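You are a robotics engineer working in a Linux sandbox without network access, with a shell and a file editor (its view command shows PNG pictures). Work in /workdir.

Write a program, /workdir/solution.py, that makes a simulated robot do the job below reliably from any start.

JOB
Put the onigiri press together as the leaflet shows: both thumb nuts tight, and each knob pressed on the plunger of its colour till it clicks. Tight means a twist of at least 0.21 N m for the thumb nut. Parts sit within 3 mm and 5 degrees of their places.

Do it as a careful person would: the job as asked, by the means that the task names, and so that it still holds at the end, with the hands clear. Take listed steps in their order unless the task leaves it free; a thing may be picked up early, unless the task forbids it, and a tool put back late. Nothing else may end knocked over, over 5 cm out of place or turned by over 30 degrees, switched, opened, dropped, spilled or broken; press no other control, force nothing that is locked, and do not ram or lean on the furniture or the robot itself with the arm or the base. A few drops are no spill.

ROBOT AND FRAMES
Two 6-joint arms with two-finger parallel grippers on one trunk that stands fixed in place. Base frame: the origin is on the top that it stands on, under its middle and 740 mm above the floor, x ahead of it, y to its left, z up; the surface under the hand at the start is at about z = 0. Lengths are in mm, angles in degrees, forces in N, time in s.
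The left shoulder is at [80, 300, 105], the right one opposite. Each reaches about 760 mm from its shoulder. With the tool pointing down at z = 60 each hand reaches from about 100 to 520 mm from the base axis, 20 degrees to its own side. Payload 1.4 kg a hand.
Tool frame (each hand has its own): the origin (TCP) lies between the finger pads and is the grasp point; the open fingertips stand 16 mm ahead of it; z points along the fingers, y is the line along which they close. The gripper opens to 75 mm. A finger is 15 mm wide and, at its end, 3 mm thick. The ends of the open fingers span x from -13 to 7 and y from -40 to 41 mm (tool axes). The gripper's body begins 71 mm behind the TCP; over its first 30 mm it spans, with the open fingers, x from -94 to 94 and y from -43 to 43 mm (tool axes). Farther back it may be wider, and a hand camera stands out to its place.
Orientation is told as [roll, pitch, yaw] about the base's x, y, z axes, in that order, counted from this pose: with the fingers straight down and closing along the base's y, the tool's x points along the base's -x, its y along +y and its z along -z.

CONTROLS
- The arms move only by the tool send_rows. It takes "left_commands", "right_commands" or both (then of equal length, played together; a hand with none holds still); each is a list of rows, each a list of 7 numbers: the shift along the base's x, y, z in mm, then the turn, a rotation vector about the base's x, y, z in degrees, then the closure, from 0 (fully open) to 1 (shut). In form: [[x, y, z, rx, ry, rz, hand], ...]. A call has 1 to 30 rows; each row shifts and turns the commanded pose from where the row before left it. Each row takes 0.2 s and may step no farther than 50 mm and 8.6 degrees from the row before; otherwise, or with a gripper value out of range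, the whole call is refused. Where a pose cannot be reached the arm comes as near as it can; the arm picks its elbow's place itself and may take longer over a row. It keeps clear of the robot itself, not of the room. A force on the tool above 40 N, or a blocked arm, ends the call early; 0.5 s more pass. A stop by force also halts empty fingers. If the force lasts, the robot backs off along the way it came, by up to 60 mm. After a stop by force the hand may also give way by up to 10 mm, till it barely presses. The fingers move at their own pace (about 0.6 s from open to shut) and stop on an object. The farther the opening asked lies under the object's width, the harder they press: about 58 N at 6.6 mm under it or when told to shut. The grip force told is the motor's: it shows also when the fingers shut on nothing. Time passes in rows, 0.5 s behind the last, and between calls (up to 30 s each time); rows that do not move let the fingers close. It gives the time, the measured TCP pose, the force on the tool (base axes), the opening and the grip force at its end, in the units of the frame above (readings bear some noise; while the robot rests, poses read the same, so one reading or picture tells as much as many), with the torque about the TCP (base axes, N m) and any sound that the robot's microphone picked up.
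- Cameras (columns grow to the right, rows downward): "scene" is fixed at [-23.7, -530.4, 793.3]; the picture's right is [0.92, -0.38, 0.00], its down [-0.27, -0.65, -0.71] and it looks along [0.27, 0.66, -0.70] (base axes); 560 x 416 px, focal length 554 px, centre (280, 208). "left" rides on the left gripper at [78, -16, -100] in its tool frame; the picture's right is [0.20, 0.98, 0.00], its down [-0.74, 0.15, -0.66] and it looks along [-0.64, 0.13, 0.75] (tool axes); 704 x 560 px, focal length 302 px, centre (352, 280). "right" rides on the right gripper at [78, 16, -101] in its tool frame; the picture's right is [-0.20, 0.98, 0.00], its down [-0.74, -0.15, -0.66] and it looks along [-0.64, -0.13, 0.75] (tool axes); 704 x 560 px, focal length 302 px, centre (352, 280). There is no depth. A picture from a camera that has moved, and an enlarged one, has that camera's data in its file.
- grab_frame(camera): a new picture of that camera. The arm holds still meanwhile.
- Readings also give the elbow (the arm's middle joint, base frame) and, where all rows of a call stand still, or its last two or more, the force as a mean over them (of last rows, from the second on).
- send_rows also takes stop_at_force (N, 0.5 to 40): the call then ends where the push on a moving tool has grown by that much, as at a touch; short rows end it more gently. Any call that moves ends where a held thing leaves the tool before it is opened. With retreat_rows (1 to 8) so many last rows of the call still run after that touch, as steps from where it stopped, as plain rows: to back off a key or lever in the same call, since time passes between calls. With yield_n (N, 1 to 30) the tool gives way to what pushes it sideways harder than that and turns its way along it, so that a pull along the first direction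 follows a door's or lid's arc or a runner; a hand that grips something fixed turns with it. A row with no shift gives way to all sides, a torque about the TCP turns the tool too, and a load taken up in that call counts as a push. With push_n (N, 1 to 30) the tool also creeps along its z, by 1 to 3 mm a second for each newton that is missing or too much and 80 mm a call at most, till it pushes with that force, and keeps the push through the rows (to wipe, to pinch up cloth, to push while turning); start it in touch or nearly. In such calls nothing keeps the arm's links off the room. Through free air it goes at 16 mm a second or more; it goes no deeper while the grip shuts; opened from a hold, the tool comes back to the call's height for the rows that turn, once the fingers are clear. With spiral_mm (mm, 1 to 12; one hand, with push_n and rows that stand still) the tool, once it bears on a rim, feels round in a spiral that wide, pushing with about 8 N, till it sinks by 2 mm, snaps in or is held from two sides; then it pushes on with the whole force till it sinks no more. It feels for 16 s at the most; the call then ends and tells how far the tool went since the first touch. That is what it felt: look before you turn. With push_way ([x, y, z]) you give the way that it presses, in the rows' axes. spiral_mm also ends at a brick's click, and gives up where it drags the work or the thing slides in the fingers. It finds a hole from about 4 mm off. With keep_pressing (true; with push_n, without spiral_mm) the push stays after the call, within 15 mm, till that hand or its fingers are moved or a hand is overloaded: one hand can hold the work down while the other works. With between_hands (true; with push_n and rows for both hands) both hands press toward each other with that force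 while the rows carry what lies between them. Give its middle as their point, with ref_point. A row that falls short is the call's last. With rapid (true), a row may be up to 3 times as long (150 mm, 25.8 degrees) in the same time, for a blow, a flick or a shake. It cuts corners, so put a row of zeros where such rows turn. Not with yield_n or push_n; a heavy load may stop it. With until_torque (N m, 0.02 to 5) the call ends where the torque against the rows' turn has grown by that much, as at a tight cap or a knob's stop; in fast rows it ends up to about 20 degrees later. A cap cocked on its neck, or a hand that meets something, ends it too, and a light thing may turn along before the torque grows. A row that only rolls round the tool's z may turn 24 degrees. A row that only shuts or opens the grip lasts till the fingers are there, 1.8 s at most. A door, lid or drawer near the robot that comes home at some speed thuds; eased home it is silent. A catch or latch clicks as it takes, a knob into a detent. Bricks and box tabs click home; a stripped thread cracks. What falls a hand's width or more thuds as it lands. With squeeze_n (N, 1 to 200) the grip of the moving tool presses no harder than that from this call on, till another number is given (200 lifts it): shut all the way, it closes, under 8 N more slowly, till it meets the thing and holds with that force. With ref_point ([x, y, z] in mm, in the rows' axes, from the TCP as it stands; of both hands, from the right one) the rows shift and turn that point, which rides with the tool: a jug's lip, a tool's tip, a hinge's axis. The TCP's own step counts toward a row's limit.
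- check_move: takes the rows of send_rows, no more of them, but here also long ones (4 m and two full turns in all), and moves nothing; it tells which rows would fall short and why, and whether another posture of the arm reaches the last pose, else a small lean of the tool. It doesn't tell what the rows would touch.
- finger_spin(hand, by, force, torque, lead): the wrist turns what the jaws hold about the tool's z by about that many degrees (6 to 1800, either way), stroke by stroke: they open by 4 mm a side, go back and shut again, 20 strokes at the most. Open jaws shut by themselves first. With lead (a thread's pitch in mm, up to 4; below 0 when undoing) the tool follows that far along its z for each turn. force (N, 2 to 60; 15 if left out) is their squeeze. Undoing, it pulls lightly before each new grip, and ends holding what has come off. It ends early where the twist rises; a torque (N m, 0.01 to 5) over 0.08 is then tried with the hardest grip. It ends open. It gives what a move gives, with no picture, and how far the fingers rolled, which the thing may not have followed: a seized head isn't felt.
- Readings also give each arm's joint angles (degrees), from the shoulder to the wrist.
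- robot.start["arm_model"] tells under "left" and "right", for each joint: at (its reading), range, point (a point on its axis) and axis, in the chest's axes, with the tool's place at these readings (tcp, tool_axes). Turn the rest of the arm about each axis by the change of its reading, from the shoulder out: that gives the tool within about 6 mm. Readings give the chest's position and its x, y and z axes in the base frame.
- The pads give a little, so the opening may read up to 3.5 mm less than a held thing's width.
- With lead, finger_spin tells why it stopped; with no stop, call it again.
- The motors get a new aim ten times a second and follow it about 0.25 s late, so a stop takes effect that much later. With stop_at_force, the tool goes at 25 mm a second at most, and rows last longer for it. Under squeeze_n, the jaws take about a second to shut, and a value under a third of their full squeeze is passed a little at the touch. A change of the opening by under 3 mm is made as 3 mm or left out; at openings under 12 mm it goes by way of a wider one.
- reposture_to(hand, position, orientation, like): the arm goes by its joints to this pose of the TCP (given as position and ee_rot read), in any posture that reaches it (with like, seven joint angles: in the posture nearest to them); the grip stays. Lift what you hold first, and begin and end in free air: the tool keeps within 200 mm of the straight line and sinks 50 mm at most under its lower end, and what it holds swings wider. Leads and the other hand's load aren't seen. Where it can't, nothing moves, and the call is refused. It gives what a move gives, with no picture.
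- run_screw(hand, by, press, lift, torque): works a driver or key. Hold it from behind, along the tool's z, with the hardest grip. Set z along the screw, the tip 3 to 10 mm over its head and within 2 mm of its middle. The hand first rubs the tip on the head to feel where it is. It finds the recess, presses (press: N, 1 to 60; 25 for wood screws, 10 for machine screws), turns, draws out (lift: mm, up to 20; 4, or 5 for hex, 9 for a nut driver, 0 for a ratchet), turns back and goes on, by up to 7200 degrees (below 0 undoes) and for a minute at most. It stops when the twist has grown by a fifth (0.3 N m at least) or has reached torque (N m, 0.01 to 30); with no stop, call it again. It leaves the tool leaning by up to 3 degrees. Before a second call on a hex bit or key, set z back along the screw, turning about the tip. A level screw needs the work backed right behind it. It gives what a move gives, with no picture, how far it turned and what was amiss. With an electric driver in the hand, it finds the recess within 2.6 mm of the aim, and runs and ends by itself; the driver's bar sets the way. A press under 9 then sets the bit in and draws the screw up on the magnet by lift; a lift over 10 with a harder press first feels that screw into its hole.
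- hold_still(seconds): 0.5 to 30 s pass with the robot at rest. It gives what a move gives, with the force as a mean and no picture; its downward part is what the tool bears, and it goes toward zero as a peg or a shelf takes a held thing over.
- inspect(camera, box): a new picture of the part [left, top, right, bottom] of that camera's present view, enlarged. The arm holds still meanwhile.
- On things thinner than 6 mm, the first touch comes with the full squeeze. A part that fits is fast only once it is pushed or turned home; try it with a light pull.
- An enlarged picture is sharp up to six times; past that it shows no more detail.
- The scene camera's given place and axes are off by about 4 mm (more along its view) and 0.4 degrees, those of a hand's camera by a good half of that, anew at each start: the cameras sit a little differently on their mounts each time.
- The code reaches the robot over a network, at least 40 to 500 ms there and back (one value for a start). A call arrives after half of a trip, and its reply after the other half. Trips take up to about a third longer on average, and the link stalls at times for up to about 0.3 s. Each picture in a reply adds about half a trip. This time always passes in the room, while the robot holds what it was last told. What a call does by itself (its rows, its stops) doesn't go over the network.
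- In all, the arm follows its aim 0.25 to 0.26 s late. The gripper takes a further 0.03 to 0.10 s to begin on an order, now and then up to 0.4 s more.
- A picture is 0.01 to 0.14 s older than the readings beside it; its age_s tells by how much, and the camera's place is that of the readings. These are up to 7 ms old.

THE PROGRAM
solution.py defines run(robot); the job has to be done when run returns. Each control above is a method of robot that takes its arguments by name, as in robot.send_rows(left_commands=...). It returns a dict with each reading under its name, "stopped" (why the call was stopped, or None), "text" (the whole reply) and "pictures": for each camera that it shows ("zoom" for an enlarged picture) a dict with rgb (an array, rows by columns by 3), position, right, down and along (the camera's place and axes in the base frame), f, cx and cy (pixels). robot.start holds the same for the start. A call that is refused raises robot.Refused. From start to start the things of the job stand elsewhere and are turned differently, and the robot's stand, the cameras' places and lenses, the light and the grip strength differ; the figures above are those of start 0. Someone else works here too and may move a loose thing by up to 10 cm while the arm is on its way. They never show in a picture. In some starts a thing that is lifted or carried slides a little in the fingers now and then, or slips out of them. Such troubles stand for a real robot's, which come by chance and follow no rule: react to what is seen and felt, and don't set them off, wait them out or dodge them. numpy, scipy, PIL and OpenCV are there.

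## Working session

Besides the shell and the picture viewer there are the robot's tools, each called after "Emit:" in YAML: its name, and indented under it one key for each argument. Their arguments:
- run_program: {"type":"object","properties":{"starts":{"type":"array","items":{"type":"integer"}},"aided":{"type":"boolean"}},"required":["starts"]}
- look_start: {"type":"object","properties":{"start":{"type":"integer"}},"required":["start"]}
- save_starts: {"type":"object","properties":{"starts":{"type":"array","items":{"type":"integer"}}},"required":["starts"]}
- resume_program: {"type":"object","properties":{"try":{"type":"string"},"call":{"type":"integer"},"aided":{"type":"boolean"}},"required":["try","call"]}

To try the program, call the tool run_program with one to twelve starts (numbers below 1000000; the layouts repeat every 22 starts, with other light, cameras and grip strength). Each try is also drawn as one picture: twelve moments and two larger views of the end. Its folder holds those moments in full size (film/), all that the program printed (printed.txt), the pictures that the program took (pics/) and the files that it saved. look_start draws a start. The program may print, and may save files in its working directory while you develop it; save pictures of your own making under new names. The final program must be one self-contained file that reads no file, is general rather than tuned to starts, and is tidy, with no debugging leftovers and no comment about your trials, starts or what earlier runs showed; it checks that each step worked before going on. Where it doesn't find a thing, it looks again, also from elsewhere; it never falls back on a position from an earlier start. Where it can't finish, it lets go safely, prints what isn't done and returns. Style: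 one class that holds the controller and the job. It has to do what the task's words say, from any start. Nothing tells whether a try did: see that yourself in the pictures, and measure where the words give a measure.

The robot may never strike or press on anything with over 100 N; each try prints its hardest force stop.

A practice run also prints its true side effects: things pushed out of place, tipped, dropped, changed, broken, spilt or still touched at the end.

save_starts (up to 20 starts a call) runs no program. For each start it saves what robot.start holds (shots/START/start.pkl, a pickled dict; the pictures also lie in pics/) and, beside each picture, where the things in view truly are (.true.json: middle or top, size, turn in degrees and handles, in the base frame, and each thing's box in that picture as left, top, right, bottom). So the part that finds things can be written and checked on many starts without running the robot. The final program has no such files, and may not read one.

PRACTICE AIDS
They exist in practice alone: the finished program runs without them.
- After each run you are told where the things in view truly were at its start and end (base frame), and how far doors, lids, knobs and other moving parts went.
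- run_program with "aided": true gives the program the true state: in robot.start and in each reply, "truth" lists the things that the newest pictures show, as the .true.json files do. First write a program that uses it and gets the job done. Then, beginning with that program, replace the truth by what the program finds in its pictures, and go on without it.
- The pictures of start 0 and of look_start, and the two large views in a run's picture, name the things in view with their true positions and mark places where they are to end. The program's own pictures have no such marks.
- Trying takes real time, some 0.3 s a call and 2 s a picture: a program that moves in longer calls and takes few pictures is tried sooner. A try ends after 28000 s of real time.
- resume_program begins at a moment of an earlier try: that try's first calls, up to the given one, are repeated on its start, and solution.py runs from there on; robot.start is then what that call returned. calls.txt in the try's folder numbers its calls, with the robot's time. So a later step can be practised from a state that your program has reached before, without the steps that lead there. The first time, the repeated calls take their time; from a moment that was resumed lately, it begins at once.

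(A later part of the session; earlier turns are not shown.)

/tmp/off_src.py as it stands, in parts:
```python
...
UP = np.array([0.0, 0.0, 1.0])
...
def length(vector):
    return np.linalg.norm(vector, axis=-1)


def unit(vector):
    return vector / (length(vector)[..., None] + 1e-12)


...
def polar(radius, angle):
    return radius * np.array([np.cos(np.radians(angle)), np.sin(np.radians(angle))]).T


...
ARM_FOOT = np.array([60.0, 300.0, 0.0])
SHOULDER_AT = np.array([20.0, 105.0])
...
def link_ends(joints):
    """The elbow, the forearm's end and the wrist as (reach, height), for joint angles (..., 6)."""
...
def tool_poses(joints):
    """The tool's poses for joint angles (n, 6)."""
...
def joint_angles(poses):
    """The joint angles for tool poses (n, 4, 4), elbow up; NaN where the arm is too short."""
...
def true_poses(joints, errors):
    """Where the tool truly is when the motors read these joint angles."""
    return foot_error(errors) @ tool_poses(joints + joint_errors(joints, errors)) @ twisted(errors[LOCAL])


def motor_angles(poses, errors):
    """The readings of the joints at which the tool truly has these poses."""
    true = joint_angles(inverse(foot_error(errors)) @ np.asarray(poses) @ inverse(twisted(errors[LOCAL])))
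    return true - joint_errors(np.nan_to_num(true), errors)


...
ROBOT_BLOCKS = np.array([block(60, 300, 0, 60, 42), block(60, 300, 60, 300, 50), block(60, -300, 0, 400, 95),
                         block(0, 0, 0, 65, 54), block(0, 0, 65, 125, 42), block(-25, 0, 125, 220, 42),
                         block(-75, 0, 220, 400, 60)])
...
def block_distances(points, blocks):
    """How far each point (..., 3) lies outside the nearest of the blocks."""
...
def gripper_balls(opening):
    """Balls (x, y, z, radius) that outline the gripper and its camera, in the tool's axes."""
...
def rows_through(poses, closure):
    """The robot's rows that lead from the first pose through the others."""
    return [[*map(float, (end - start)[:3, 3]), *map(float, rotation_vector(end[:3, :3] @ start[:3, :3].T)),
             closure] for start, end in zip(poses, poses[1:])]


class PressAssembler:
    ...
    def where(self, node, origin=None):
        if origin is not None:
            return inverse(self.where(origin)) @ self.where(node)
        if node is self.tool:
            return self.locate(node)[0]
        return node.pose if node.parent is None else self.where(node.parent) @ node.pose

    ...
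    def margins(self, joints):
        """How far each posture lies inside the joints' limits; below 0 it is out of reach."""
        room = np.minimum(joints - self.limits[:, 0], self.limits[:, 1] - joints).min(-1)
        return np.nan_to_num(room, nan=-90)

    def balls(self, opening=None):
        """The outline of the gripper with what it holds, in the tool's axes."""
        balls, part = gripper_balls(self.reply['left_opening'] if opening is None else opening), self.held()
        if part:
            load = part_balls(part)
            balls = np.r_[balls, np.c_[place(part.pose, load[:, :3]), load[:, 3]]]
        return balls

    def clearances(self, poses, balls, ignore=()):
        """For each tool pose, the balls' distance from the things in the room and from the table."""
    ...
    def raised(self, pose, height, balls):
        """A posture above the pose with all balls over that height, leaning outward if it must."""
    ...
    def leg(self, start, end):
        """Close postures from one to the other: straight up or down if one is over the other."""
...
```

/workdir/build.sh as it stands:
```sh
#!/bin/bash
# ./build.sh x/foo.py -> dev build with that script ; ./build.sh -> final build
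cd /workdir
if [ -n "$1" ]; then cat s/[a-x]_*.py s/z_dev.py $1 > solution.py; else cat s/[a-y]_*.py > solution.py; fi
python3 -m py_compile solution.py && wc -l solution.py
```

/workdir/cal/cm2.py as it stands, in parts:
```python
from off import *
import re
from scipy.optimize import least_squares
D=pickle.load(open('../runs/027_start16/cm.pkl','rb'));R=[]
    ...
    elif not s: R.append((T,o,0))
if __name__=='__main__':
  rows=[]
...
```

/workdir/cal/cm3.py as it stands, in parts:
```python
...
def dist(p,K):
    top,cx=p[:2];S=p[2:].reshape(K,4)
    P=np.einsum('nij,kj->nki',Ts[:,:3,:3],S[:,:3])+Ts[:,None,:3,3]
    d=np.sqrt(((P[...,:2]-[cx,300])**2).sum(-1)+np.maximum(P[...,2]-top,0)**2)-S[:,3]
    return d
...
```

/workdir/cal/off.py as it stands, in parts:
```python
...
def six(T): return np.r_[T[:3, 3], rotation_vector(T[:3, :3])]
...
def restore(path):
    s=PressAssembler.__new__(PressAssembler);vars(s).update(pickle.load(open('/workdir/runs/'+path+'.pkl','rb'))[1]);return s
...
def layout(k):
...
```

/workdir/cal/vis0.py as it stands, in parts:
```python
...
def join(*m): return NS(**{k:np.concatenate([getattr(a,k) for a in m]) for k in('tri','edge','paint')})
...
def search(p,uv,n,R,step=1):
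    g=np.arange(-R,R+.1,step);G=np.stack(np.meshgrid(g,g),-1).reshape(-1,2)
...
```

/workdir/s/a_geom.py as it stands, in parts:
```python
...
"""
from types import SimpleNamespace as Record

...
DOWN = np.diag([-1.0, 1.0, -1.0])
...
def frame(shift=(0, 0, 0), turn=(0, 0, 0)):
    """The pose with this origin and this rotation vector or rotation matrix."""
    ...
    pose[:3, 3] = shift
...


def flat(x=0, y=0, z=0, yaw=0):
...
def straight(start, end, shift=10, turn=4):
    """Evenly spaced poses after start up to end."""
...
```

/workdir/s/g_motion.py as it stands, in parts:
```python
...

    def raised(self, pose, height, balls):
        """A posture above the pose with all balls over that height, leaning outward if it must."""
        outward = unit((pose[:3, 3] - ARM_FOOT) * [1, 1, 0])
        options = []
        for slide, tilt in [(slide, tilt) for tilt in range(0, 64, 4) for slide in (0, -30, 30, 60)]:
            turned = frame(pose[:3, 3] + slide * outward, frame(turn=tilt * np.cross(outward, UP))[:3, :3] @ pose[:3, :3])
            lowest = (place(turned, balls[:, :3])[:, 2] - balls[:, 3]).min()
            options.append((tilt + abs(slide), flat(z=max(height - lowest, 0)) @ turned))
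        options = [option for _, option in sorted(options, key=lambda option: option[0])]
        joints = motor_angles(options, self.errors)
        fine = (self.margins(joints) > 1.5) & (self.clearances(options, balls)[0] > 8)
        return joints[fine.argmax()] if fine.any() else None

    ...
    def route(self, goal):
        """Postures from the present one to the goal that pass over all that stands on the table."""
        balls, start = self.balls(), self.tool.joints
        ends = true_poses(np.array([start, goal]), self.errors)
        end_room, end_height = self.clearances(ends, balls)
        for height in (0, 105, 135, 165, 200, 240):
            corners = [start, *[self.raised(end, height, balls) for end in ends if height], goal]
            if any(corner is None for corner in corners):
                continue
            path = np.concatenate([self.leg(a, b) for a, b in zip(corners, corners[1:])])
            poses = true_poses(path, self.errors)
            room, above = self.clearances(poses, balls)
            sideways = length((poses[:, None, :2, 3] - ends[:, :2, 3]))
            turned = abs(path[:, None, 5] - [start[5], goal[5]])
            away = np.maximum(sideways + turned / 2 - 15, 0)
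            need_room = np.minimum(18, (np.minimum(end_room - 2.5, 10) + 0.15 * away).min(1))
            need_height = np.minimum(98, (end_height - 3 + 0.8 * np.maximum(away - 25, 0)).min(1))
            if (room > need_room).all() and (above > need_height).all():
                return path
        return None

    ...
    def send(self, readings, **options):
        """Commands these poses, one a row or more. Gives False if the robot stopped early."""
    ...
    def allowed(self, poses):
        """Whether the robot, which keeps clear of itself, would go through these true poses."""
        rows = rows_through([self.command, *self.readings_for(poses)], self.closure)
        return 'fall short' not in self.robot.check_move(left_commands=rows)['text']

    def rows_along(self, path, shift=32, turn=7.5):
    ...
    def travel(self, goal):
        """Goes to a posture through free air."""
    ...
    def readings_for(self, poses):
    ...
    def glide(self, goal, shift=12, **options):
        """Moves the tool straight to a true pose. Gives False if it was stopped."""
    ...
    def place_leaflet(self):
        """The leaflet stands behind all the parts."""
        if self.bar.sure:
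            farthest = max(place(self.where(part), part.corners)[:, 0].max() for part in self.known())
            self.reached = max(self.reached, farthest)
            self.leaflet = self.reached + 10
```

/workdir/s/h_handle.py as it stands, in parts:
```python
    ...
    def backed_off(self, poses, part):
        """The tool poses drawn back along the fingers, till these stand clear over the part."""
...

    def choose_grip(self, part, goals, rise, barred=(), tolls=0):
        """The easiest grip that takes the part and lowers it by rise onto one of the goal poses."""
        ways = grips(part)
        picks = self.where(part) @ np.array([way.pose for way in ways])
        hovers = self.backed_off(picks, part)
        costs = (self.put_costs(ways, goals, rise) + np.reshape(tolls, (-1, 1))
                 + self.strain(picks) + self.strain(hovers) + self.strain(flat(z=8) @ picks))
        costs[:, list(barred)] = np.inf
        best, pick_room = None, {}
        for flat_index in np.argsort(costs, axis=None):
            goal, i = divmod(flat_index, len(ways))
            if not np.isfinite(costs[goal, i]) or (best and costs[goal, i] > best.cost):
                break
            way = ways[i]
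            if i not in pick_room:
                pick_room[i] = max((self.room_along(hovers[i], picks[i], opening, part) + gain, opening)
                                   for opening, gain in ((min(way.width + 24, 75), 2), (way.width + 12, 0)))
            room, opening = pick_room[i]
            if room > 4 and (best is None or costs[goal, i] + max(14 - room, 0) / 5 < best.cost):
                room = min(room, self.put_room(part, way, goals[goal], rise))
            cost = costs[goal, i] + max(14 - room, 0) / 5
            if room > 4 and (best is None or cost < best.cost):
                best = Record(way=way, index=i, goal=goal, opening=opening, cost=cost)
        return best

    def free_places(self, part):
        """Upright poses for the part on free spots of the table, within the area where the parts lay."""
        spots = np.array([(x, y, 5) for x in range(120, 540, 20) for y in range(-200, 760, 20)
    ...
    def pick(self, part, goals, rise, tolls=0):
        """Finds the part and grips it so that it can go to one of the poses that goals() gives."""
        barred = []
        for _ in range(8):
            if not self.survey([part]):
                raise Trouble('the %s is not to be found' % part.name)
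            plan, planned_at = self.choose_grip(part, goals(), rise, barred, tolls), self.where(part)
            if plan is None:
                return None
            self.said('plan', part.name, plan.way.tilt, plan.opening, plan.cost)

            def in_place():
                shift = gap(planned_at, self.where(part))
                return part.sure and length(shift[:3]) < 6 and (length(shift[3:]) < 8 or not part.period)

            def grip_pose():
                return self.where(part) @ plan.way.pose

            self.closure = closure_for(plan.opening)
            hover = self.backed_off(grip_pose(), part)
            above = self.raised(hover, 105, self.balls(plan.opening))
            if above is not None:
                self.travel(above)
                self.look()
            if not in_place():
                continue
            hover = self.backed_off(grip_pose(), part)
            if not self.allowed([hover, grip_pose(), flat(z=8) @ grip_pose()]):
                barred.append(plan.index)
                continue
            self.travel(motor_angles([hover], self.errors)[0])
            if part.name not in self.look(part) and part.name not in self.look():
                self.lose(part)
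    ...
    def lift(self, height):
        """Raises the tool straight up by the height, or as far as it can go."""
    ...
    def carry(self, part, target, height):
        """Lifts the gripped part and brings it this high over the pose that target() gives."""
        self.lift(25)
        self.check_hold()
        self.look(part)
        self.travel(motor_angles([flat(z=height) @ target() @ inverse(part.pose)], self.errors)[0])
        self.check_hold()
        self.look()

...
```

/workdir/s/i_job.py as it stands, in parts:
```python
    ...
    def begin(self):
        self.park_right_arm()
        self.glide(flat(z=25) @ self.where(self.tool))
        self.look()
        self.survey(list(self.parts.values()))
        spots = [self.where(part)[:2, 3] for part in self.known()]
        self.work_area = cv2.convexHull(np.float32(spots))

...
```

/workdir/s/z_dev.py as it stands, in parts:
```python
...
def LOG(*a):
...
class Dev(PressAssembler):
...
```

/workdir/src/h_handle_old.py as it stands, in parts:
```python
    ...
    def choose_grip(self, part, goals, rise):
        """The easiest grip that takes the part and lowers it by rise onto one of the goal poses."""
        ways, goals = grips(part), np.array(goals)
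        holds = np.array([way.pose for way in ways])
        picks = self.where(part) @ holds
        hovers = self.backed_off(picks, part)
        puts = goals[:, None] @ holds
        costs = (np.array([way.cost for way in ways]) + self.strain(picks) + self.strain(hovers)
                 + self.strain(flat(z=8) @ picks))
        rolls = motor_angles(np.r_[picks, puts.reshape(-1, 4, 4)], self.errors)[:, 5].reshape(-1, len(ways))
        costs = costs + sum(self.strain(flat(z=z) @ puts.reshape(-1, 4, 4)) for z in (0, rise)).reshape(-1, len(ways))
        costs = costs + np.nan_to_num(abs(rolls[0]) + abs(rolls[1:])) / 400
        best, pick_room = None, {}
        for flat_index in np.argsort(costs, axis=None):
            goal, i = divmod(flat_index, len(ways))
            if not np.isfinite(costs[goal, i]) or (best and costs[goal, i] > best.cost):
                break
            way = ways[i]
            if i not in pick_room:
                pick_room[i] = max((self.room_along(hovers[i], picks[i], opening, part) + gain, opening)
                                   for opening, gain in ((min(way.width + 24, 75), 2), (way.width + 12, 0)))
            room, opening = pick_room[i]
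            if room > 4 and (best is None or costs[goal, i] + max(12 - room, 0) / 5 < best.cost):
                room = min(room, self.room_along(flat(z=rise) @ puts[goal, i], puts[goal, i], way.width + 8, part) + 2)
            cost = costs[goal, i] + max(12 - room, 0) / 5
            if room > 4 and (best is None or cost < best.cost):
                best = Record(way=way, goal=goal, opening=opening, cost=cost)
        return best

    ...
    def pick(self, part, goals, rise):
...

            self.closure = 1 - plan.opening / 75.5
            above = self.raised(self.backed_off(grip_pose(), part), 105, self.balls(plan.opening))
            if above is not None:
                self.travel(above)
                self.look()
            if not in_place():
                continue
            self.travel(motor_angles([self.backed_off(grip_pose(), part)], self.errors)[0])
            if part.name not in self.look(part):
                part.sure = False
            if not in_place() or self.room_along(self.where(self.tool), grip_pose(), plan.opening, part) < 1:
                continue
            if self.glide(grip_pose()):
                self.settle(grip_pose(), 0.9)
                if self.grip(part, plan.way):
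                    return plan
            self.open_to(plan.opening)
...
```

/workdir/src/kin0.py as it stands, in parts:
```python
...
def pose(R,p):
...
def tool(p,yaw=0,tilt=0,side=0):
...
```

```bash
cd /workdir; grep -h -e "   < send" runs/025_start*/log.txt runs/016*/log.txt | grep -v -e snap -e "torque grew" | cut -c1-330 | head -12; ls runs/025_start3 | head -20; grep -n -m3 -B1 -A3 "short" runs/025_start3/calls.txt | cut -c1-250; sed -n 1,75p runs/025_start3/log.txt | cut -c1-200
```

```text
[152 t181]    < send_rows stopped in row 6 (left hand): the force on the tool changed by as much as was asked; the commanded pose now lies on the row's line, as far along as the tool got 
[533 t747]    < send_rows None left hand out of reach, approached as far as the arm can: row 4 (row 4: the arm would meet the robot's body; short by 5.0 mm and 0.0 degrees)
calls.txt
error.pkl
film
film.png
first_thumb_nut.pkl
fit0003.jpg
fit0005.jpg
fit0006.jpg
fit0008.jpg
fit0009.jpg
fit0011.jpg
fit0013.jpg
fit0014.jpg
fit0016.jpg
fit0017.jpg
fit0019.jpg
fit0021.jpg
fit0023.jpg
fit0024.jpg
fit0026.jpg
[3 t3]   look x1.0 1.9s guibar? q0.63 v0.7 c0.5; hearin? q0.54 v0.5; hearin? q0.56 v0.5; hearin? q0.82 v0.4; heaplu? q0.52 v0.3
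[5 t9]   look x1.0 0.6s 
[6 t9]   look x2.0 0.5s 
[8 t12]   look x1.0 0.8s 
[9 t12]   look x2.2 0.6s 
[11 t18]   look x1.0 3.5s bas? q0.53 v0.7; guibar? q0.65 v0.7 c0.5; hearin? q0.85 v1.0; yelkno? q0.79 v1.0; rouplu? q0.63 v0.7; grekno? q0.52 v1.0; secthunut? q0.77 v0.7
[13 t24]   look x1.0 0.8s hearin q0.87 v1.0; yelkno q0.77 v1.0; pinkno? q0.52 v1.0 c0.5; secthunut? q0.89 v1.0
[14 t24]   look x3.3 0.5s hearin q0.76 v1.0; yelkno q0.65 v1.0; firthunut q0.72 v0.8
[16 t28]   look x1.0 0.8s hearin q0.77 v1.0; yelkno q0.72 v1.0; firthunut q0.83 v1.0; pinkno? q0.79 v1.0
[17 t28]   look x3.3 0.4s hearin q0.70 v1.0; yelkno q0.74 v1.0
[19 t32]   look x1.0 3.5s hearin q0.80 v1.0; pinkno q0.72 v0.5; yelkno q0.91 v1.0; firthunut q0.86 v0.6; bas? q0.76 v1.0; moupla? q0.89 v0.9; guibar? q0.93 v0.8 c0.6; tririn? q0.64 v1.0; rourin? q0.56
[21 t39]   look x1.0 0.5s bas q0.68 v0.7; moupla q0.88 v0.8; hearin q0.63 v0.3; pinkno q0.72 v1.0; yelkno! q0.91 v0.3; firthunut q0.86 v1.0; tririn? q0.82 v1.0; grekno? q0.71 v1.0
[23 t44]   look x1.0 1.0s tririn q0.89 v0.4; rouplu q0.86 v0.4; triplu? q0.87 v1.0
[24 t44]   look x3.3 0.3s 
[26 t49]   look x1.0 0.9s rouplu q0.88 v1.0; guibar? q0.82 v0.6 c0.6
[27 t49]   look x3.3 0.3s 
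[29 t54]   look x1.0 1.0s bas q0.79 v0.7; tririn q0.87 v1.0; triplu q0.78 v1.0; yelkno q0.85 v0.6; rouplu q0.80 v0.6; grekno q0.77 v0.7; firthunut q0.88 v0.9; heaplu? q0.85 v1.0; heaplu? q0.55 v1.0; r
[31 t62]   look x1.0 0.6s bas q0.78 v0.9; moupla q0.82 v1.0; hearin q0.89 v0.5; pinkno q0.79 v1.0; tririn q0.79 v1.0; triplu q0.95 v0.7; yelkno q0.87 v1.0; rouplu q0.76 v1.0; firthunut q0.89 v1.0; gui
[33 t67]   look x1.0 0.2s bas q0.77 v0.5; moupla q0.77 v0.6; guibar q0.94 v1.0; hearin q0.68 v0.4; heaplu! q0.80 v0.3; pinkno q0.75 v1.0; tririn q0.72 v0.5; yelkno q0.77 v0.9; grekno q0.70 v0.5; firth
[36 t77]   look x1.0 0.2s bas q0.82 v0.7; moupla q0.80 v0.7; guibar q0.95 v1.0; heaplu q0.86 v1.0; tririn q0.74 v0.5; triplu q0.85 v0.9; rourin q0.80 v1.0; rouplu q0.80 v0.8
[38 t81]   look x1.0 0.2s bas q0.77 v0.4; triplu q0.92 v1.0; rourin q0.62 v1.0
[40 t87]   look x1.0 0.1s 
[42 t92]   look x1.0 0.2s bas q0.66 v0.8; moupla q0.84 v0.8; guibar q0.95 v0.7; heaplu q0.77 v0.6; pinkno q0.78 v0.7; tririn q0.64 v1.0; rouplu q0.78 v1.0; grekno q0.82 v1.0
[44 t97]   look x1.0 0.1s moupla q0.76 v0.4; hearin q0.86 v1.0; yelkno q0.88 v1.0
[46 t104]   look x1.0 0.1s triplu q0.85 v0.7; rourin q0.87 v1.0
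[48 t108]   look x1.0 0.2s bas q0.82 v0.3; moupla q0.81 v0.4; guibar q0.90 v0.5; heaplu q0.80 v1.0; pinkno q0.74 v1.0; tririn q0.81 v1.0; triplu q0.89 v1.0; rourin q0.72 v1.0; rouplu q0.86 v1.0; grekn
[50 t115]   look x1.0 0.2s bas q0.85 v0.3; moupla q0.79 v0.3; pinkno q0.87 v1.0; tririn q0.89 v1.0; grekno q0.95 v0.4; secthunut? q0.86 v1.0
[50 t115] survey 14 20
[50 t115] CHECKPOINT survey call 50
[50 t115] plan mould plate 0 68.0 2.33
[52 t120]   look x1.0 0.1s bas q0.87 v0.5; moupla q0.88 v1.0; guibar q0.92 v0.7; heaplu q0.95 v0.6; tririn q0.74 v0.3; rourin q0.76 v0.6; rouplu q0.87 v0.7
[55 t122]   look x1.4 0.1s moupla q0.86 v1.0; guibar q0.94 v0.3
[62 t129] grip mould plate 55.2 56.0
[64 t131]   look x1.3 0.1s guibar q0.93 v0.3 s7; moupla q0.77 v0.6
[66 t134]   look x1.0 0.1s guibar q0.89 v0.5 c0.6; heaplu q0.90 v1.0; tririn q0.71 v1.0; rourin q0.75 v0.7 s7; moupla q0.83 v0.6
[72 t138]   look x1.3 0.1s guibar q0.89 v0.5; tririn q0.78 v0.4; moupla q0.80 v0.6
[72 t138] line_up mould plate 13 [-0.41  0.35 -0.77  0.1   0.3  -0.16] hand [  0.76   0.02  17.23   0.13 179.72   0.05]
[73 t140] lowered [ 0.12  0.24  0.27  0.07 -0.13 -0.11] [0.6, -0.4, 3.5] None
[76 t143]   look x1.4 0.1s bas q0.64 v0.3; moupla q0.86 v0.9; guibar q0.90 v0.5; tririn q0.84 v0.4
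[76 t143] confirm mould plate True [ 0.15  0.02  0.3  -0.01 -0.08 -0.1 ]
[76 t143] DONE mould plate wall 124
[76 t143] CHECKPOINT mould_plate call 76
[76 t143] plan heart ring 0 72.6 0.58
[78 t150]   look x1.0 0.1s hearin q0.67 v1.0; pinkno q0.83 v1.0; yelkno q0.78 v1.0; secthunut q0.71 v0.8
[81 t151]   look x3.3 0.2s hearin! q0.08 v1.0 c0.0
[82 t151]   look x1.0 0.2s pinkno q0.83 v0.3; yelkno q0.69 v1.0; hearin? q0.73 v0.8
[84 t154]   look x1.0 0.2s yelkno q0.84 v1.0; hearin? q0.70 v1.0
[84 t154] plan heart ring 0 72.6 0.54
[86 t156]   look x1.0 0.1s hearin q0.71 v1.0; pinkno q0.68 v0.6; yelkno q0.80 v1.0; secthunut q0.65 v1.0
[89 t157]   look x3.3 0.1s hearin q0.59 v1.0
[96 t164] grip heart ring 47.6 48.6
[98 t166]   look x3.0 0.1s hearin~ q0.50 v0.9
[101 t174]   look x1.0 0.2s bas q0.70 v0.3; moupla q0.89 v0.3; guibar q0.89 v0.5 c0.6; heaplu q0.90 v0.9; pinkno q0.80 v1.0; tririn q0.86 v1.0; yelkno q0.69 v0.4; grekno q0.77 v0.9; firthunut q0.83 v1
[104 t176]   look x1.9 0.1s tririn q0.82 v0.5; hearin q0.69 v0.8
[104 t176] line_up heart ring 9.5 [ 0.28 -0.51 -0.81 -0.3   0.02 -0.16] hand [ -1.72   0.37  29.33  -0.52 179.79   0.07]
[105 t178] lowered [-0.86 -0.44 -0.08  0.14 -0.08  0.13] [0.1, -0.6, 2.7] None
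[108 t180]   look x2.0 0.1s bas q0.69 v0.3; moupla q0.79 v0.6; hearin q0.64 v0.8; tririn q0.89 v0.7
[108 t180] confirm heart ring True [-0.64 -0.6  -0.06 -0.04 -0.19  0.03]
[108 t180] DONE heart ring wall 156
[108 t180] CHECKPOINT heart_ring call 108
[108 t180] plan triangle ring 0 61.14 0.46
[110 t185]   look x1.0 0.2s bas q0.74 v0.7; moupla q0.88 v0.6; guibar q0.88 v0.3 c0.5; hearin q0.87 v0.8; heaplu q0.93 v0.3; pinkno q0.83 v1.0; tririn q0.70 v1.0; rouplu q0.87 v0.5; grekno q0.93 v0.7;
[113 t187]   look x3.3 0.1s pinkno q0.73 v0.3; tririn q0.67 v1.0
[116 t190] grip triangle ring 48.2 49.14
[118 t192]   look x3.0 0.1s pinkno q0.73 v0.6; tririn q0.59 v0.8
[120 t197]   look x1.0 0.2s bas q0.58 v0.3; moupla q0.61 v0.5; guibar q0.91 v0.7 c0.6; hearin q0.74 v0.9; heaplu q0.87 v1.0; rourin q0.87 v1.0; tririn q0.76 v0.8
[126 t201]   look x1.4 0.2s bas! q0.37 v0.3; moupla q0.62 v0.5; guibar q0.90 v0.5; hearin q0.71 v0.9; heaplu q0.92 v0.3; tririn q0.65 v0.8
[126 t201] line_up triangle ring 9.5 [ 0.06 -0.36 -1.04  0.01  0.26  0.03] hand [ -2.41  -3.99  29.42   0.14 179.96  -0.14]
[127 t203] lowered [ 0.38  0.22  0.46  0.21  0.07 -0.01] [0.1, -0.2, 3.2] None
[130 t206]   look x1.5 0.2s bas~ q0.49 v0.5; moupla q0.73 v0.7; guibar q0.93 v0.5; hearin q0.74 v0.9; heaplu q0.95 v0.4; tririn q0.59 v0.9
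[130 t206] confirm triangle ring True [0.58 0.04 0.61 0.27 0.67 0.12]
[130 t206] DONE triangle ring wall 180
[130 t206] CHECKPOINT triangle_ring call 130
[130 t206] plan round ring 0 74 0.39
[132 t212]   look x1.0 0.1s bas q0.81 v0.6; moupla q0.92 v0.5; guibar q0.86 v0.5 c0.5; heaplu q0.84 v1.0; triplu q0.87 v0.8; rourin q0.69 v1.0; rouplu q0.89 v0.9
```

```bash
cd /workdir/cal; cat > r1.py <<'E'
from off import *
a=restore('025_start3/error');B=a.balls();T=a.where(a.tool)
print(a.tool.joints,six(T),a.clearances([T],B),a.limits.T)
for h in (105,135,165):
    q=a.raised(T,h,B);print(h,q)
    if q is not None:
        p=a.leg(a.tool.joints,q);P=true_poses(p,a.errors);print(six(P[-1]));print(a.clearances(P,B)[0][::3])
for k in range(22):
    b=layout(k);print(k,[(p.name,round(length((p.pose[:3,3]-ARM_FOOT)[:2])),round(np.degrees(np.arctan2(p.pose[1,3]-300,p.pose[0,3]-60)))) for p in b.parts.values() if length((p.pose[:3,3]-ARM_FOOT)[:2])<140],'far',round(max(length((p.pose[:3,3]-ARM_FOOT)[:2]) for p in b.parts.values())))
E
python3 r1.py
```

```text
[-23.72 -10.35 136.62  77.32  84.09  20.43] [ 138.53  293.97   67.58   60.95 -143.33   11.75] (array([7.78]), array([40.94])) [[-148.  -88.    2.  -88.    2. -118.]
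 [ 173.  118.  175.   88.  178.  118.]]
105 [-19.56 -11.33 118.04  85.54  77.68  22.68]
[ 198.3   289.37  133.19   62.21 -153.47   20.18]
[ 7.78 21.9  29.88 24.   21.07]
135 [-25.36 -22.5  116.78  85.66  71.21  15.79]
[198.3  289.36 163.94 -62.45 164.56 -32.24]
[ 7.78 17.11 19.05 19.07 17.21]
165 None
0 [('heart ring', 130, 3), ('pink knob', 136, -44)] far 527
1 [('yellow knob', 111, -26), ('green knob', 111, 6)] far 567
2 [('green knob', 135, -8)] far 468
3 [('green knob', 85, -2)] far 472
4 [('green knob', 84, 10)] far 561
5 [] far 499
6 [] far 485
7 [('second thumb nut', 107, -11)] far 481
8 [('triangle ring', 101, -6), ('first thumb nut', 120, -64)] far 514
9 [('round ring', 132, -23)] far 540
10 [('triangle plunger', 102, -42)] far 563
11 [('triangle ring', 128, 42), ('triangle plunger', 135, -5)] far 561
12 [('round ring', 128, -68)] far 550
13 [('pink knob', 109, -31), ('triangle plunger', 107, 25)] far 485
14 [('triangle ring', 140, -2), ('yellow knob', 96, -53)] far 528
15 [] far 486
16 [('second thumb nut', 81, -6)] far 497
17 [('yellow knob', 107, 3)] far 518
18 [('heart ring', 113, 13)] far 485
19 [('triangle ring', 110, -48)] far 488
20 [('heart ring', 114, 17)] far 568
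21 [('round plunger', 95, 45)] far 570
```

```bash
cd /workdir; python3 - <<'E'
import re
def sub(f,a,b):
    s=open(f).read(); assert s.count(a)==1,(f,a,s.count(a)); open(f,'w').write(s.replace(a,b))
g='s/g_motion.py'
sub(g,'def raised(self, pose, height, balls):','def raised(self, pose, height, balls, spare=18):')
sub(g,"(self.clearances(options, balls)[0] > 8)","(self.clearances(options, balls)[0] > spare + 1)")
sub(g,"for slide in (0, -30, 30, 60)]","for slide in (0, -30, 30, 60, 100)]")
sub(g,"""        for height in (0, 105, 135, 165, 200, 240):
            corners = [start, *[self.raised(end, height, balls) for end in ends if height], goal]
""","""        for spare, height in [(spare, height) for spare in (18, 10, 4) for height in (0, 105, 135, 165, 200, 240)]:
            corners = [start, *[self.raised(end, height, balls, spare) for end in ends if height], goal]
""")
sub(g,"need_room = np.minimum(18, (np.minimum(end_room - 2.5, 10) + 0.15 * away).min(1))",
      "need_room = np.minimum(spare, (np.minimum(end_room - 2.5, 10) + 0.15 * away).min(1))")
sub(g,"need_height = np.minimum(98, (end_height - 3 + 0.8 * np.maximum(away - 25, 0)).min(1))",
      "need_height = np.minimum(98, (end_height - 3 + min(spare / 12, 0.8) * np.maximum(away - 25, 0)).min(1))")
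sub(g,'''        """Whether the robot, which keeps clear of itself, would go through these true poses."""
        rows = rows_through([self.command, *self.readings_for(poses)], self.closure)
        return 'fall short' not in self.robot.check_move(left_commands=rows)['text']
''','''        """Whether the robot, which keeps well clear of itself, would go through these true poses."""
        joints = motor_angles(poses, self.errors)
        if block_distances(np.array(poses)[:, :3, 3], ROBOT_BLOCKS).min() > 140:
            return True
        path = np.r_[np.linspace(self.tool.joints, joints[0], 5, endpoint=False)[1:], joints]
        text = self.robot.check_move(left_commands=rows_through([self.command, *tool_poses(path)], 0.0))['text']
        short = re.search(r'short: row ([\\d, ]+)', text)
        return not short or max(map(int, re.findall(r'\\d+', short[1]))) <= 4
''')
sub(g,"self.leaflet = self.reached + 10","self.leaflet = self.reached + 14")
sub('s/a_geom.py',"from types import","import re\nfrom types import")
h='s/h_handle.py'
sub(h,"""            if room > 4 and (best is None or cost < best.cost):
                best = Record(way=way, index=i, goal=goal, opening=opening, cost=cost)
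""","""            if room > 4 and (best is None or cost < best.cost):
                if self.allowed([hovers[i], picks[i] @ frame((0, 0, 2)), flat(z=8) @ picks[i]]):
                    best = Record(way=way, index=i, goal=goal, opening=opening, cost=cost)
                else:
                    pick_room[i] = 0, 0
""")
sub(h,"def choose_grip(self, part, goals, rise, barred=(), tolls=0):","def choose_grip(self, part, goals, rise, tolls=0):")
sub(h,"        costs[:, list(barred)] = np.inf\n","")
sub(h,"        barred = []\n","")
sub(h,"rise, barred, tolls), self.where(part)","rise, tolls), self.where(part)")
sub(h,"""            hover = self.backed_off(grip_pose(), part)
            if not self.allowed([hover, grip_pose(), flat(z=8) @ grip_pose()]):
                barred.append(plan.index)
                continue
            self.travel(motor_angles([hover], self.errors)[0])
""","""            self.travel(motor_angles([self.backed_off(grip_pose(), part)], self.errors)[0])
""")
sub(h,"Record(way=way, index=i, goal","Record(way=way, goal")
j='s/i_job.py'
sub(j,"self.glide(flat(z=25) @ self.where(self.tool))","self.lift(25)")
E
cat > x/p2.py <<'E'
def run(robot):
    a = Dev(robot); a.lift(20)
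    def st(w): LOG(w, 'cmd', six(a.command), 'read', six(a.tool.reading))
    M = flat(220, 300, 130) @ frame(turn=DOWN)
    a.travel(motor_angles([M], a.errors)[0]); st('M')
    C = a.command.copy()
    a.send(straight(C, frame((-130, 0, 0)) @ C, 20)); st('in')
    a.send(straight(a.command, C, 20)); st('back')
    a.send(straight(C, frame((0, 0, 150)) @ C, 20)); st('up')
    a.send(straight(a.command, C, 20)); st('back')
    LOG(a.robot.check_move(left_commands=rows_through([C] + [frame(s) @ C for s in [(-130, 0, 0), (0, 0, 0), (-135, 0, 0), (-140, 0, 0), (0, 0, 0), (0, 0, 150), (0,0,0)]], 0.0))['text'])
    LOG(a.robot.check_move(left_commands=rows_through([C] + [frame(s) @ C for s in [(-130 - i, 0, 0) for i in range(9)]], 0.0))['text'])
E
./build.sh x/p2.py
```

```text
1757 solution.py
```

Emit:
run_program:
  starts: [5]

```text
start 5: the program ran to its end; ended at 11 s after 8 calls; force stops 0; side effects: press base is still touched; picture: runs/028_start5/film.png
truly, at the start (base frame, mm): onigiri press base middle [364.0, 183.0, 57.0], turned -90.0 degrees; mould plate middle [465.0, 170.0, 9.0], turned -88.0 degrees; heart ring middle [187.0, 376.0, 18.0], turned 123.0 degrees; heart plunger middle [105.0, 135.0, 45.0], turned 74.0 degrees; triangle ring middle [101.0, 58.0, 18.0], turned 153.0 degrees; triangle plunger middle [253.0, 5.0, 45.0], turned -172.0 degrees; round ring middle [212.0, 185.0, 18.0], turned -95.0 degrees; round plunger middle [186.0, -77.0, 45.0], turned -74.0 degrees; guide bar middle [534.0, 145.0, 6.0], turned -89.0 degrees; pink knob middle [266.0, 109.0, 15.0], turned 69.0 degrees; yellow knob middle [375.0, 359.0, 15.0], turned -156.0 degrees; green knob middle [229.0, 274.0, 15.0], turned 94.0 degrees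; thumb nut middle [509.0, 396.0, 9.0], turned -7.0 degrees; thumb nut middle [519.0, 315.0, 9.0], turned 105.0 degrees; green divider middle [320.0, -275.0, 25.0], turned -90.0 degrees; green divider middle [320.0, -235.0, 25.0], turned -90.0 degrees
truly, at the end (base frame, mm): onigiri press base middle [364.0, 183.0, 57.0], turned -90.0 degrees; mould plate middle [465.0, 170.0, 9.0], turned -88.0 degrees; heart ring middle [187.0, 376.0, 18.0], turned 123.0 degrees; heart plunger middle [105.0, 135.0, 45.0], turned 74.0 degrees; triangle ring middle [101.0, 58.0, 18.0], turned 153.0 degrees; triangle plunger middle [253.0, 5.0, 45.0], turned -172.0 degrees; round ring middle [212.0, 185.0, 18.0], turned -95.0 degrees; round plunger middle [186.0, -77.0, 45.0], turned -74.0 degrees; guide bar middle [534.0, 145.0, 6.0], turned -89.0 degrees; pink knob middle [266.0, 109.0, 15.0], turned 69.0 degrees; yellow knob middle [375.0, 359.0, 15.0], turned -156.0 degrees; green knob middle [229.0, 274.0, 15.0], turned 94.0 degrees; thumb nut middle [509.0, 396.0, 9.0], turned -7.0 degrees; thumb nut middle [519.0, 315.0, 9.0], turned 105.0 degrees; green divider middle [320.0, -275.0, 25.0], turned -90.0 degrees; green divider middle [320.0, -235.0, 25.0], turned -90.0 degrees
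```

```bash
cd /workdir; cat $(ls -d runs/*/ | tail -1)/log.txt | cut -c1-700
```

```text
[2 t3] M cmd [ 221.86  300.    128.97    0.   -179.27    0.  ] read [ 222.3   299.9   128.7     0.16 -179.      0.47]
[3 t5]    < send_rows None left hand out of reach, approached as far as the arm can: row 5 (row 5: the arm would meet the robot's body; short by 4.0 mm and 0.0 degrees)
[3 t5] in cmd [  91.86  300.    128.97    0.   -179.27    0.  ] read [ 133.3   300.9   129.4     0.16 -179.5     0.47]
[4 t7] back cmd [ 221.86  300.    128.97    0.   -179.27    0.  ] read [ 260.9   300.7   128.4    -0.15 -179.1     0.47]
[5 t8]    < send_rows None left hand out of reach, approached as far as the arm can: row 3 (row 3: joint 4 at its end (1 is at the shoulder); short by 9.0 mm and 0.0 degrees)
[5 t8] up cmd [ 221.86  300.    278.97    0.   -179.27    0.  ] read [ 262.9   300.2   175.1    -0.15 -179.4     0.47]
[6 t11] back cmd [ 221.86  300.    128.97    0.   -179.27    0.  ] read [ 263.2   300.1    29.7    -0.15 -179.5     0.47]
[7 t11]    < check_move None left hand would fall short: row 1, 2, 3, 4, 5 (row 1: the arm would meet the robot's body; short by 88.0 mm and 0.0 degrees; another posture of the arm reaches the last pose)
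[7 t11] left hand would fall short: row 1, 2, 3, 4, 5 (row 1: the arm would meet the robot's body; short by 88.0 mm and 0.0 degrees; another posture of the arm reaches the last pose)
[8 t11]    < check_move None left hand would fall short: row 1, 2, 3, 4, 5, 6, 7, 8, 9 (row 1: the arm would meet the robot's body; short by 88.0 mm and 0.0 degrees; no clear posture reaches the last pose from here)
[8 t11] left hand would fall short: row 1, 2, 3, 4, 5, 6, 7, 8, 9 (row 1: the arm would meet the robot's body; short by 88.0 mm and 0.0 degrees; no clear posture reaches the last pose from here)
```

```bash
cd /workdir
cat > x/c2.py <<'E'
def run(robot):
    a = Dev(robot); out = []; a.lift(20)
    M = flat(260, 300, 130) @ frame(turn=DOWN)
    a.travel(motor_angles([M], a.errors)[0])
    rnd = np.random.default_rng(1)
    while len(out) < 1100:
        az = rnd.uniform(-85, 70); z = rnd.choice([rnd.uniform(12, 60), rnd.uniform(12, 200)]); tilt = rnd.uniform(-45, 30)
        R = flat(yaw=az + rnd.uniform(-125, 125)) @ frame(turn=(0, -tilt, 0)) @ frame(turn=DOWN)
        if rnd.random() < .3: R = frame(turn=np.r_[polar(rnd.uniform(0, 25), az - 90), 0]) @ R
        Ts = np.array([frame(ARM_FOOT + np.r_[polar(r, az), z]) @ R for r in np.arange(230, 30, -5)])
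        q = joint_angles(Ts); n = np.cumprod(a.margins(q) > 1).sum()
        if n < 20: continue
        path = np.linspace(a.tool.joints, q[0], 5)[1:]
        t = a.robot.r.check_move(left_commands=rows_through([a.command, *tool_poses(path), Ts[n - 1]], 0.0))['text']
        out.append((Ts[0], Ts[n - 1], t))
    pickle.dump(out, open('cm.pkl', 'wb'))
E
./build.sh x/c2.py
```

```text
1761 solution.py
```

Emit:
run_program:
  starts: [5]

```text
start 5: the program ran to its end; ended at 210 s after 1102 calls; force stops 0; side effects: none; picture: runs/029_start5/film.png
truly, at the start (base frame, mm): onigiri press base middle [364.0, 183.0, 57.0], turned -90.0 degrees; mould plate middle [465.0, 170.0, 9.0], turned -88.0 degrees; heart ring middle [187.0, 376.0, 18.0], turned 123.0 degrees; heart plunger middle [105.0, 135.0, 45.0], turned 74.0 degrees; triangle ring middle [101.0, 58.0, 18.0], turned 153.0 degrees; triangle plunger middle [253.0, 5.0, 45.0], turned -172.0 degrees; round ring middle [212.0, 185.0, 18.0], turned -95.0 degrees; round plunger middle [186.0, -77.0, 45.0], turned -74.0 degrees; guide bar middle [534.0, 145.0, 6.0], turned -89.0 degrees; pink knob middle [266.0, 109.0, 15.0], turned 69.0 degrees; yellow knob middle [375.0, 359.0, 15.0], turned -156.0 degrees; green knob middle [229.0, 274.0, 15.0], turned 94.0 degrees; thumb nut middle [509.0, 396.0, 9.0], turned -7.0 degrees; thumb nut middle [519.0, 315.0, 9.0], turned 105.0 degrees; green divider middle [320.0, -275.0, 25.0], turned -90.0 degrees; green divider middle [320.0, -235.0, 25.0], turned -90.0 degrees
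truly, at the end (base frame, mm): onigiri press base middle [364.0, 183.0, 57.0], turned -90.0 degrees; mould plate middle [465.0, 170.0, 9.0], turned -88.0 degrees; heart ring middle [187.0, 376.0, 18.0], turned 123.0 degrees; heart plunger middle [105.0, 135.0, 45.0], turned 74.0 degrees; triangle ring middle [101.0, 58.0, 18.0], turned 153.0 degrees; triangle plunger middle [253.0, 5.0, 45.0], turned -172.0 degrees; round ring middle [212.0, 185.0, 18.0], turned -95.0 degrees; round plunger middle [186.0, -77.0, 45.0], turned -74.0 degrees; guide bar middle [534.0, 145.0, 6.0], turned -89.0 degrees; pink knob middle [266.0, 109.0, 15.0], turned 69.0 degrees; yellow knob middle [375.0, 359.0, 15.0], turned -156.0 degrees; green knob middle [229.0, 274.0, 15.0], turned 94.0 degrees; thumb nut middle [509.0, 396.0, 9.0], turned -7.0 degrees; thumb nut middle [519.0, 315.0, 9.0], turned 105.0 degrees; green divider middle [320.0, -275.0, 25.0], turned -90.0 degrees; green divider middle [320.0, -235.0, 25.0], turned -90.0 degrees
```

```bash
cd /workdir/cal; cat > cm4.py <<'E'
from off import *
import re,collections
from scipy.optimize import least_squares
D=pickle.load(open('../runs/029_start5/cm.pkl','rb'));R=[];c=collections.Counter()
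for A,B,t in D:
    s=re.search(r"short: row 5 \(row 5: the arm would meet the robot's body; short by ([\d.]+) mm and ([\d.]+)",t)
    if s: R.append((frame(unit((A-B)[:3,3])*float(s.group(1)))@B,1));c['b']+=1
    elif 'short' not in t: R.append((B,0));c['ok']+=1
    else: c[re.sub(r'[\d.]+','N',t)[:90]]+=1
Ts=np.array([T for T,b in R]);b=np.array([x[1] for x in R])>0;Q=joint_angles(Ts)
def seg(P,A,B):
    d=B-A;t=np.clip(((P-A)*d).sum(-1)/(d*d).sum(-1),0,1);return length(P-A-t[...,None]*d)
sw=np.radians(-Q[:,0]);U=np.c_[np.cos(sw),np.sin(sw),0*sw]
def world(rh): return ARM_FOOT+U*rh[...,:1]+UP*rh[...,1:]
SH=world(np.tile(SHOULDER_AT,(len(Q),1)));EL=world(link_ends(Q)[0])
if __name__=='__main__':
    print(c)
    B=gripper_balls(75);P=np.einsum('nij,kj->nki',Ts[:,:3,:3],B[:,:3])+Ts[:,None,:3,3]
    d1=seg(P,ARM_FOOT,ARM_FOOT+105*UP)-B[:,3];d2=seg(P,SH[:,None],EL[:,None])-B[:,3]
    rows=[]
    for n in np.flatnonzero(b):
        i,j=d1[n].argmin(),d2[n].argmin();rows.append(np.r_[Q[n,5],Q[n,0],Q[n,1],Ts[n,2,3],d1[n,i],B[i,:3],P[n,i,2],d2[n,j],B[j,:3]])
    rows=np.array(rows)
    for r in rows[np.argsort(rows[:,0])][::20]: print(' '.join('%4.0f'%x for x in r))
E
python3 cm4.py
```

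```text
Counter({'b': 1002, 'ok': 80, "left hand would fall short: row N, N (row N: the arm would meet the robot's body; short by": 18})
-115   15  -33   89   67  -48  -58  -40  139   48  -40  -54  -30
-102  -20  -29   26   69  -58  -54  -60   93   51  -58  -54  -60
 -94   19  -36  106   68  -13  -51  -20  128   49   -9  -47  -10
 -88   -7  -31   45   70  -30  -54  -60  106   50  -30  -54  -60
 -81   59  -34   86   67  -35  -58  -40  125   48  -35  -58  -40
 -77  -38  -34   47   71   -2  -54  -92  130   52   -2  -54  -92
 -69   32  -39   52   73   -2  -54  -92  133   54   -2  -54  -60
 -63    6  -24   58   67  -16  -54  -60  109   49  -30  -54  -60
 -58   50  -40   13   42  -16  -54  -92   69   37  -44    0 -170
 -54   -2  -17   29   62   -2  -54  -60   84   46   -2  -54  -92
 -49   34  -45   51   49   -2  -54  -92  111   32   -2  -54  -92
 -46   94    4   47  118    6  -62  -50   93  100    6  -62  -50
 -43   -7  -14   49   67    6  -62  -50   98   49    6  -62  -50
 -38  -41  -28   45   69   80  -16 -101  146   52    6  -62  -50
 -34   61  -22   16   61   80  -16 -101  104   47   80  -16 -101
 -30   39   -6   85   62   -2  -54  -60  115   48   -2  -54  -60
 -27   57   12   23   64    6  -54  -30   49   58   80  -16 -101
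 -23  -16   -4   28   74   80  -16 -101  147   49   80  -16 -101
 -20  -53  -21   53   65   80  -16 -101  141   47   80  -16 -101
 -17   25  -31   96   70   80  -16 -101  187   34   80  -16 -101
 -15  -20    2   43   81   80  -16 -101  155   51   80  -16 -101
 -12   30   -1   46   79   80  -16 -101  169   38   80  -16 -101
  -9  -25    9   12   77   80  -16 -101  138   45   80  -16 -101
  -6  -13  -11   25   68   80  -16 -101  123   48   80  -16 -101
  -3  -41   -8   36   71   80  -16 -101  144   47   80  -16 -101
  -0  -18  -19   16   74   80  -16 -101   88   56   80  -16 -101
   2   14  -12   53   70   80  -16 -101  163   40   80  -16 -101
   5  -52   -7   43   72   80  -16 -101  164   39   80  -16 -101
   8   58  -16   19   61   80  -16 -101  115   45   80  -16 -101
  11   60   -3   21   63   80  -16 -101  144   40   80  -16 -101
  13   43    3   58   66    6   40   16   48   59   80  -16 -101
  16   42   -5   40   62    6   40   16   28   53   80  -16 -101
  19  -79   -5   14   82   80  -16 -101  128   66   80  -16 -101
  23  -25  -13  102   63    6   51  -20  115   46    6   51  -20
  26  -45  -12   42   57    6   40   16   29   49    6   62  -50
  30  -55   -3   13   74    6   40   16    1   73   -2   54  -60
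  33   61    0   42  109    6   40   16   29   94    6   62  -50
  38   73  -40   43   68   -2   54  -92  132   52   -2   54  -92
  42   25    5   44   92    6   62  -50   86   77   -2   54  -60
  46   -7  -37   20   61   -2   54  -92  109   42   -2   54  -92
  50  -74  -18   52   72    6   62  -50  102   54    6   62  -50
  54    2  -17   45   67   -2   54  -60   99   51   -2   54  -60
  60   25  -49   53   58   -2   54  -92  127   42   -2   54  -92
  64  -67  -36   49   72   -2   54  -92  111   54  -16   54  -92
  68  -38  -24   46   69  -30   54  -60   92   52  -30   54  -60
  73   -8  -42   95   59    6   62  -50  137   46    6   58  -40
  78  -10  -28   28   71  -16   54  -60   88   53  -30   54  -92
  83    2  -38   12   55   -2   54  -92   91   38   -2   54  -92
  93   79  -27   14  105  -44   54  -92  100   86  -44   54  -92
 104   58  -35   26   81  -86   54  -92   95   62  -72   54  -92
 113   69  -22   32   84  -86   54  -60   99   65  -86   54  -60
```

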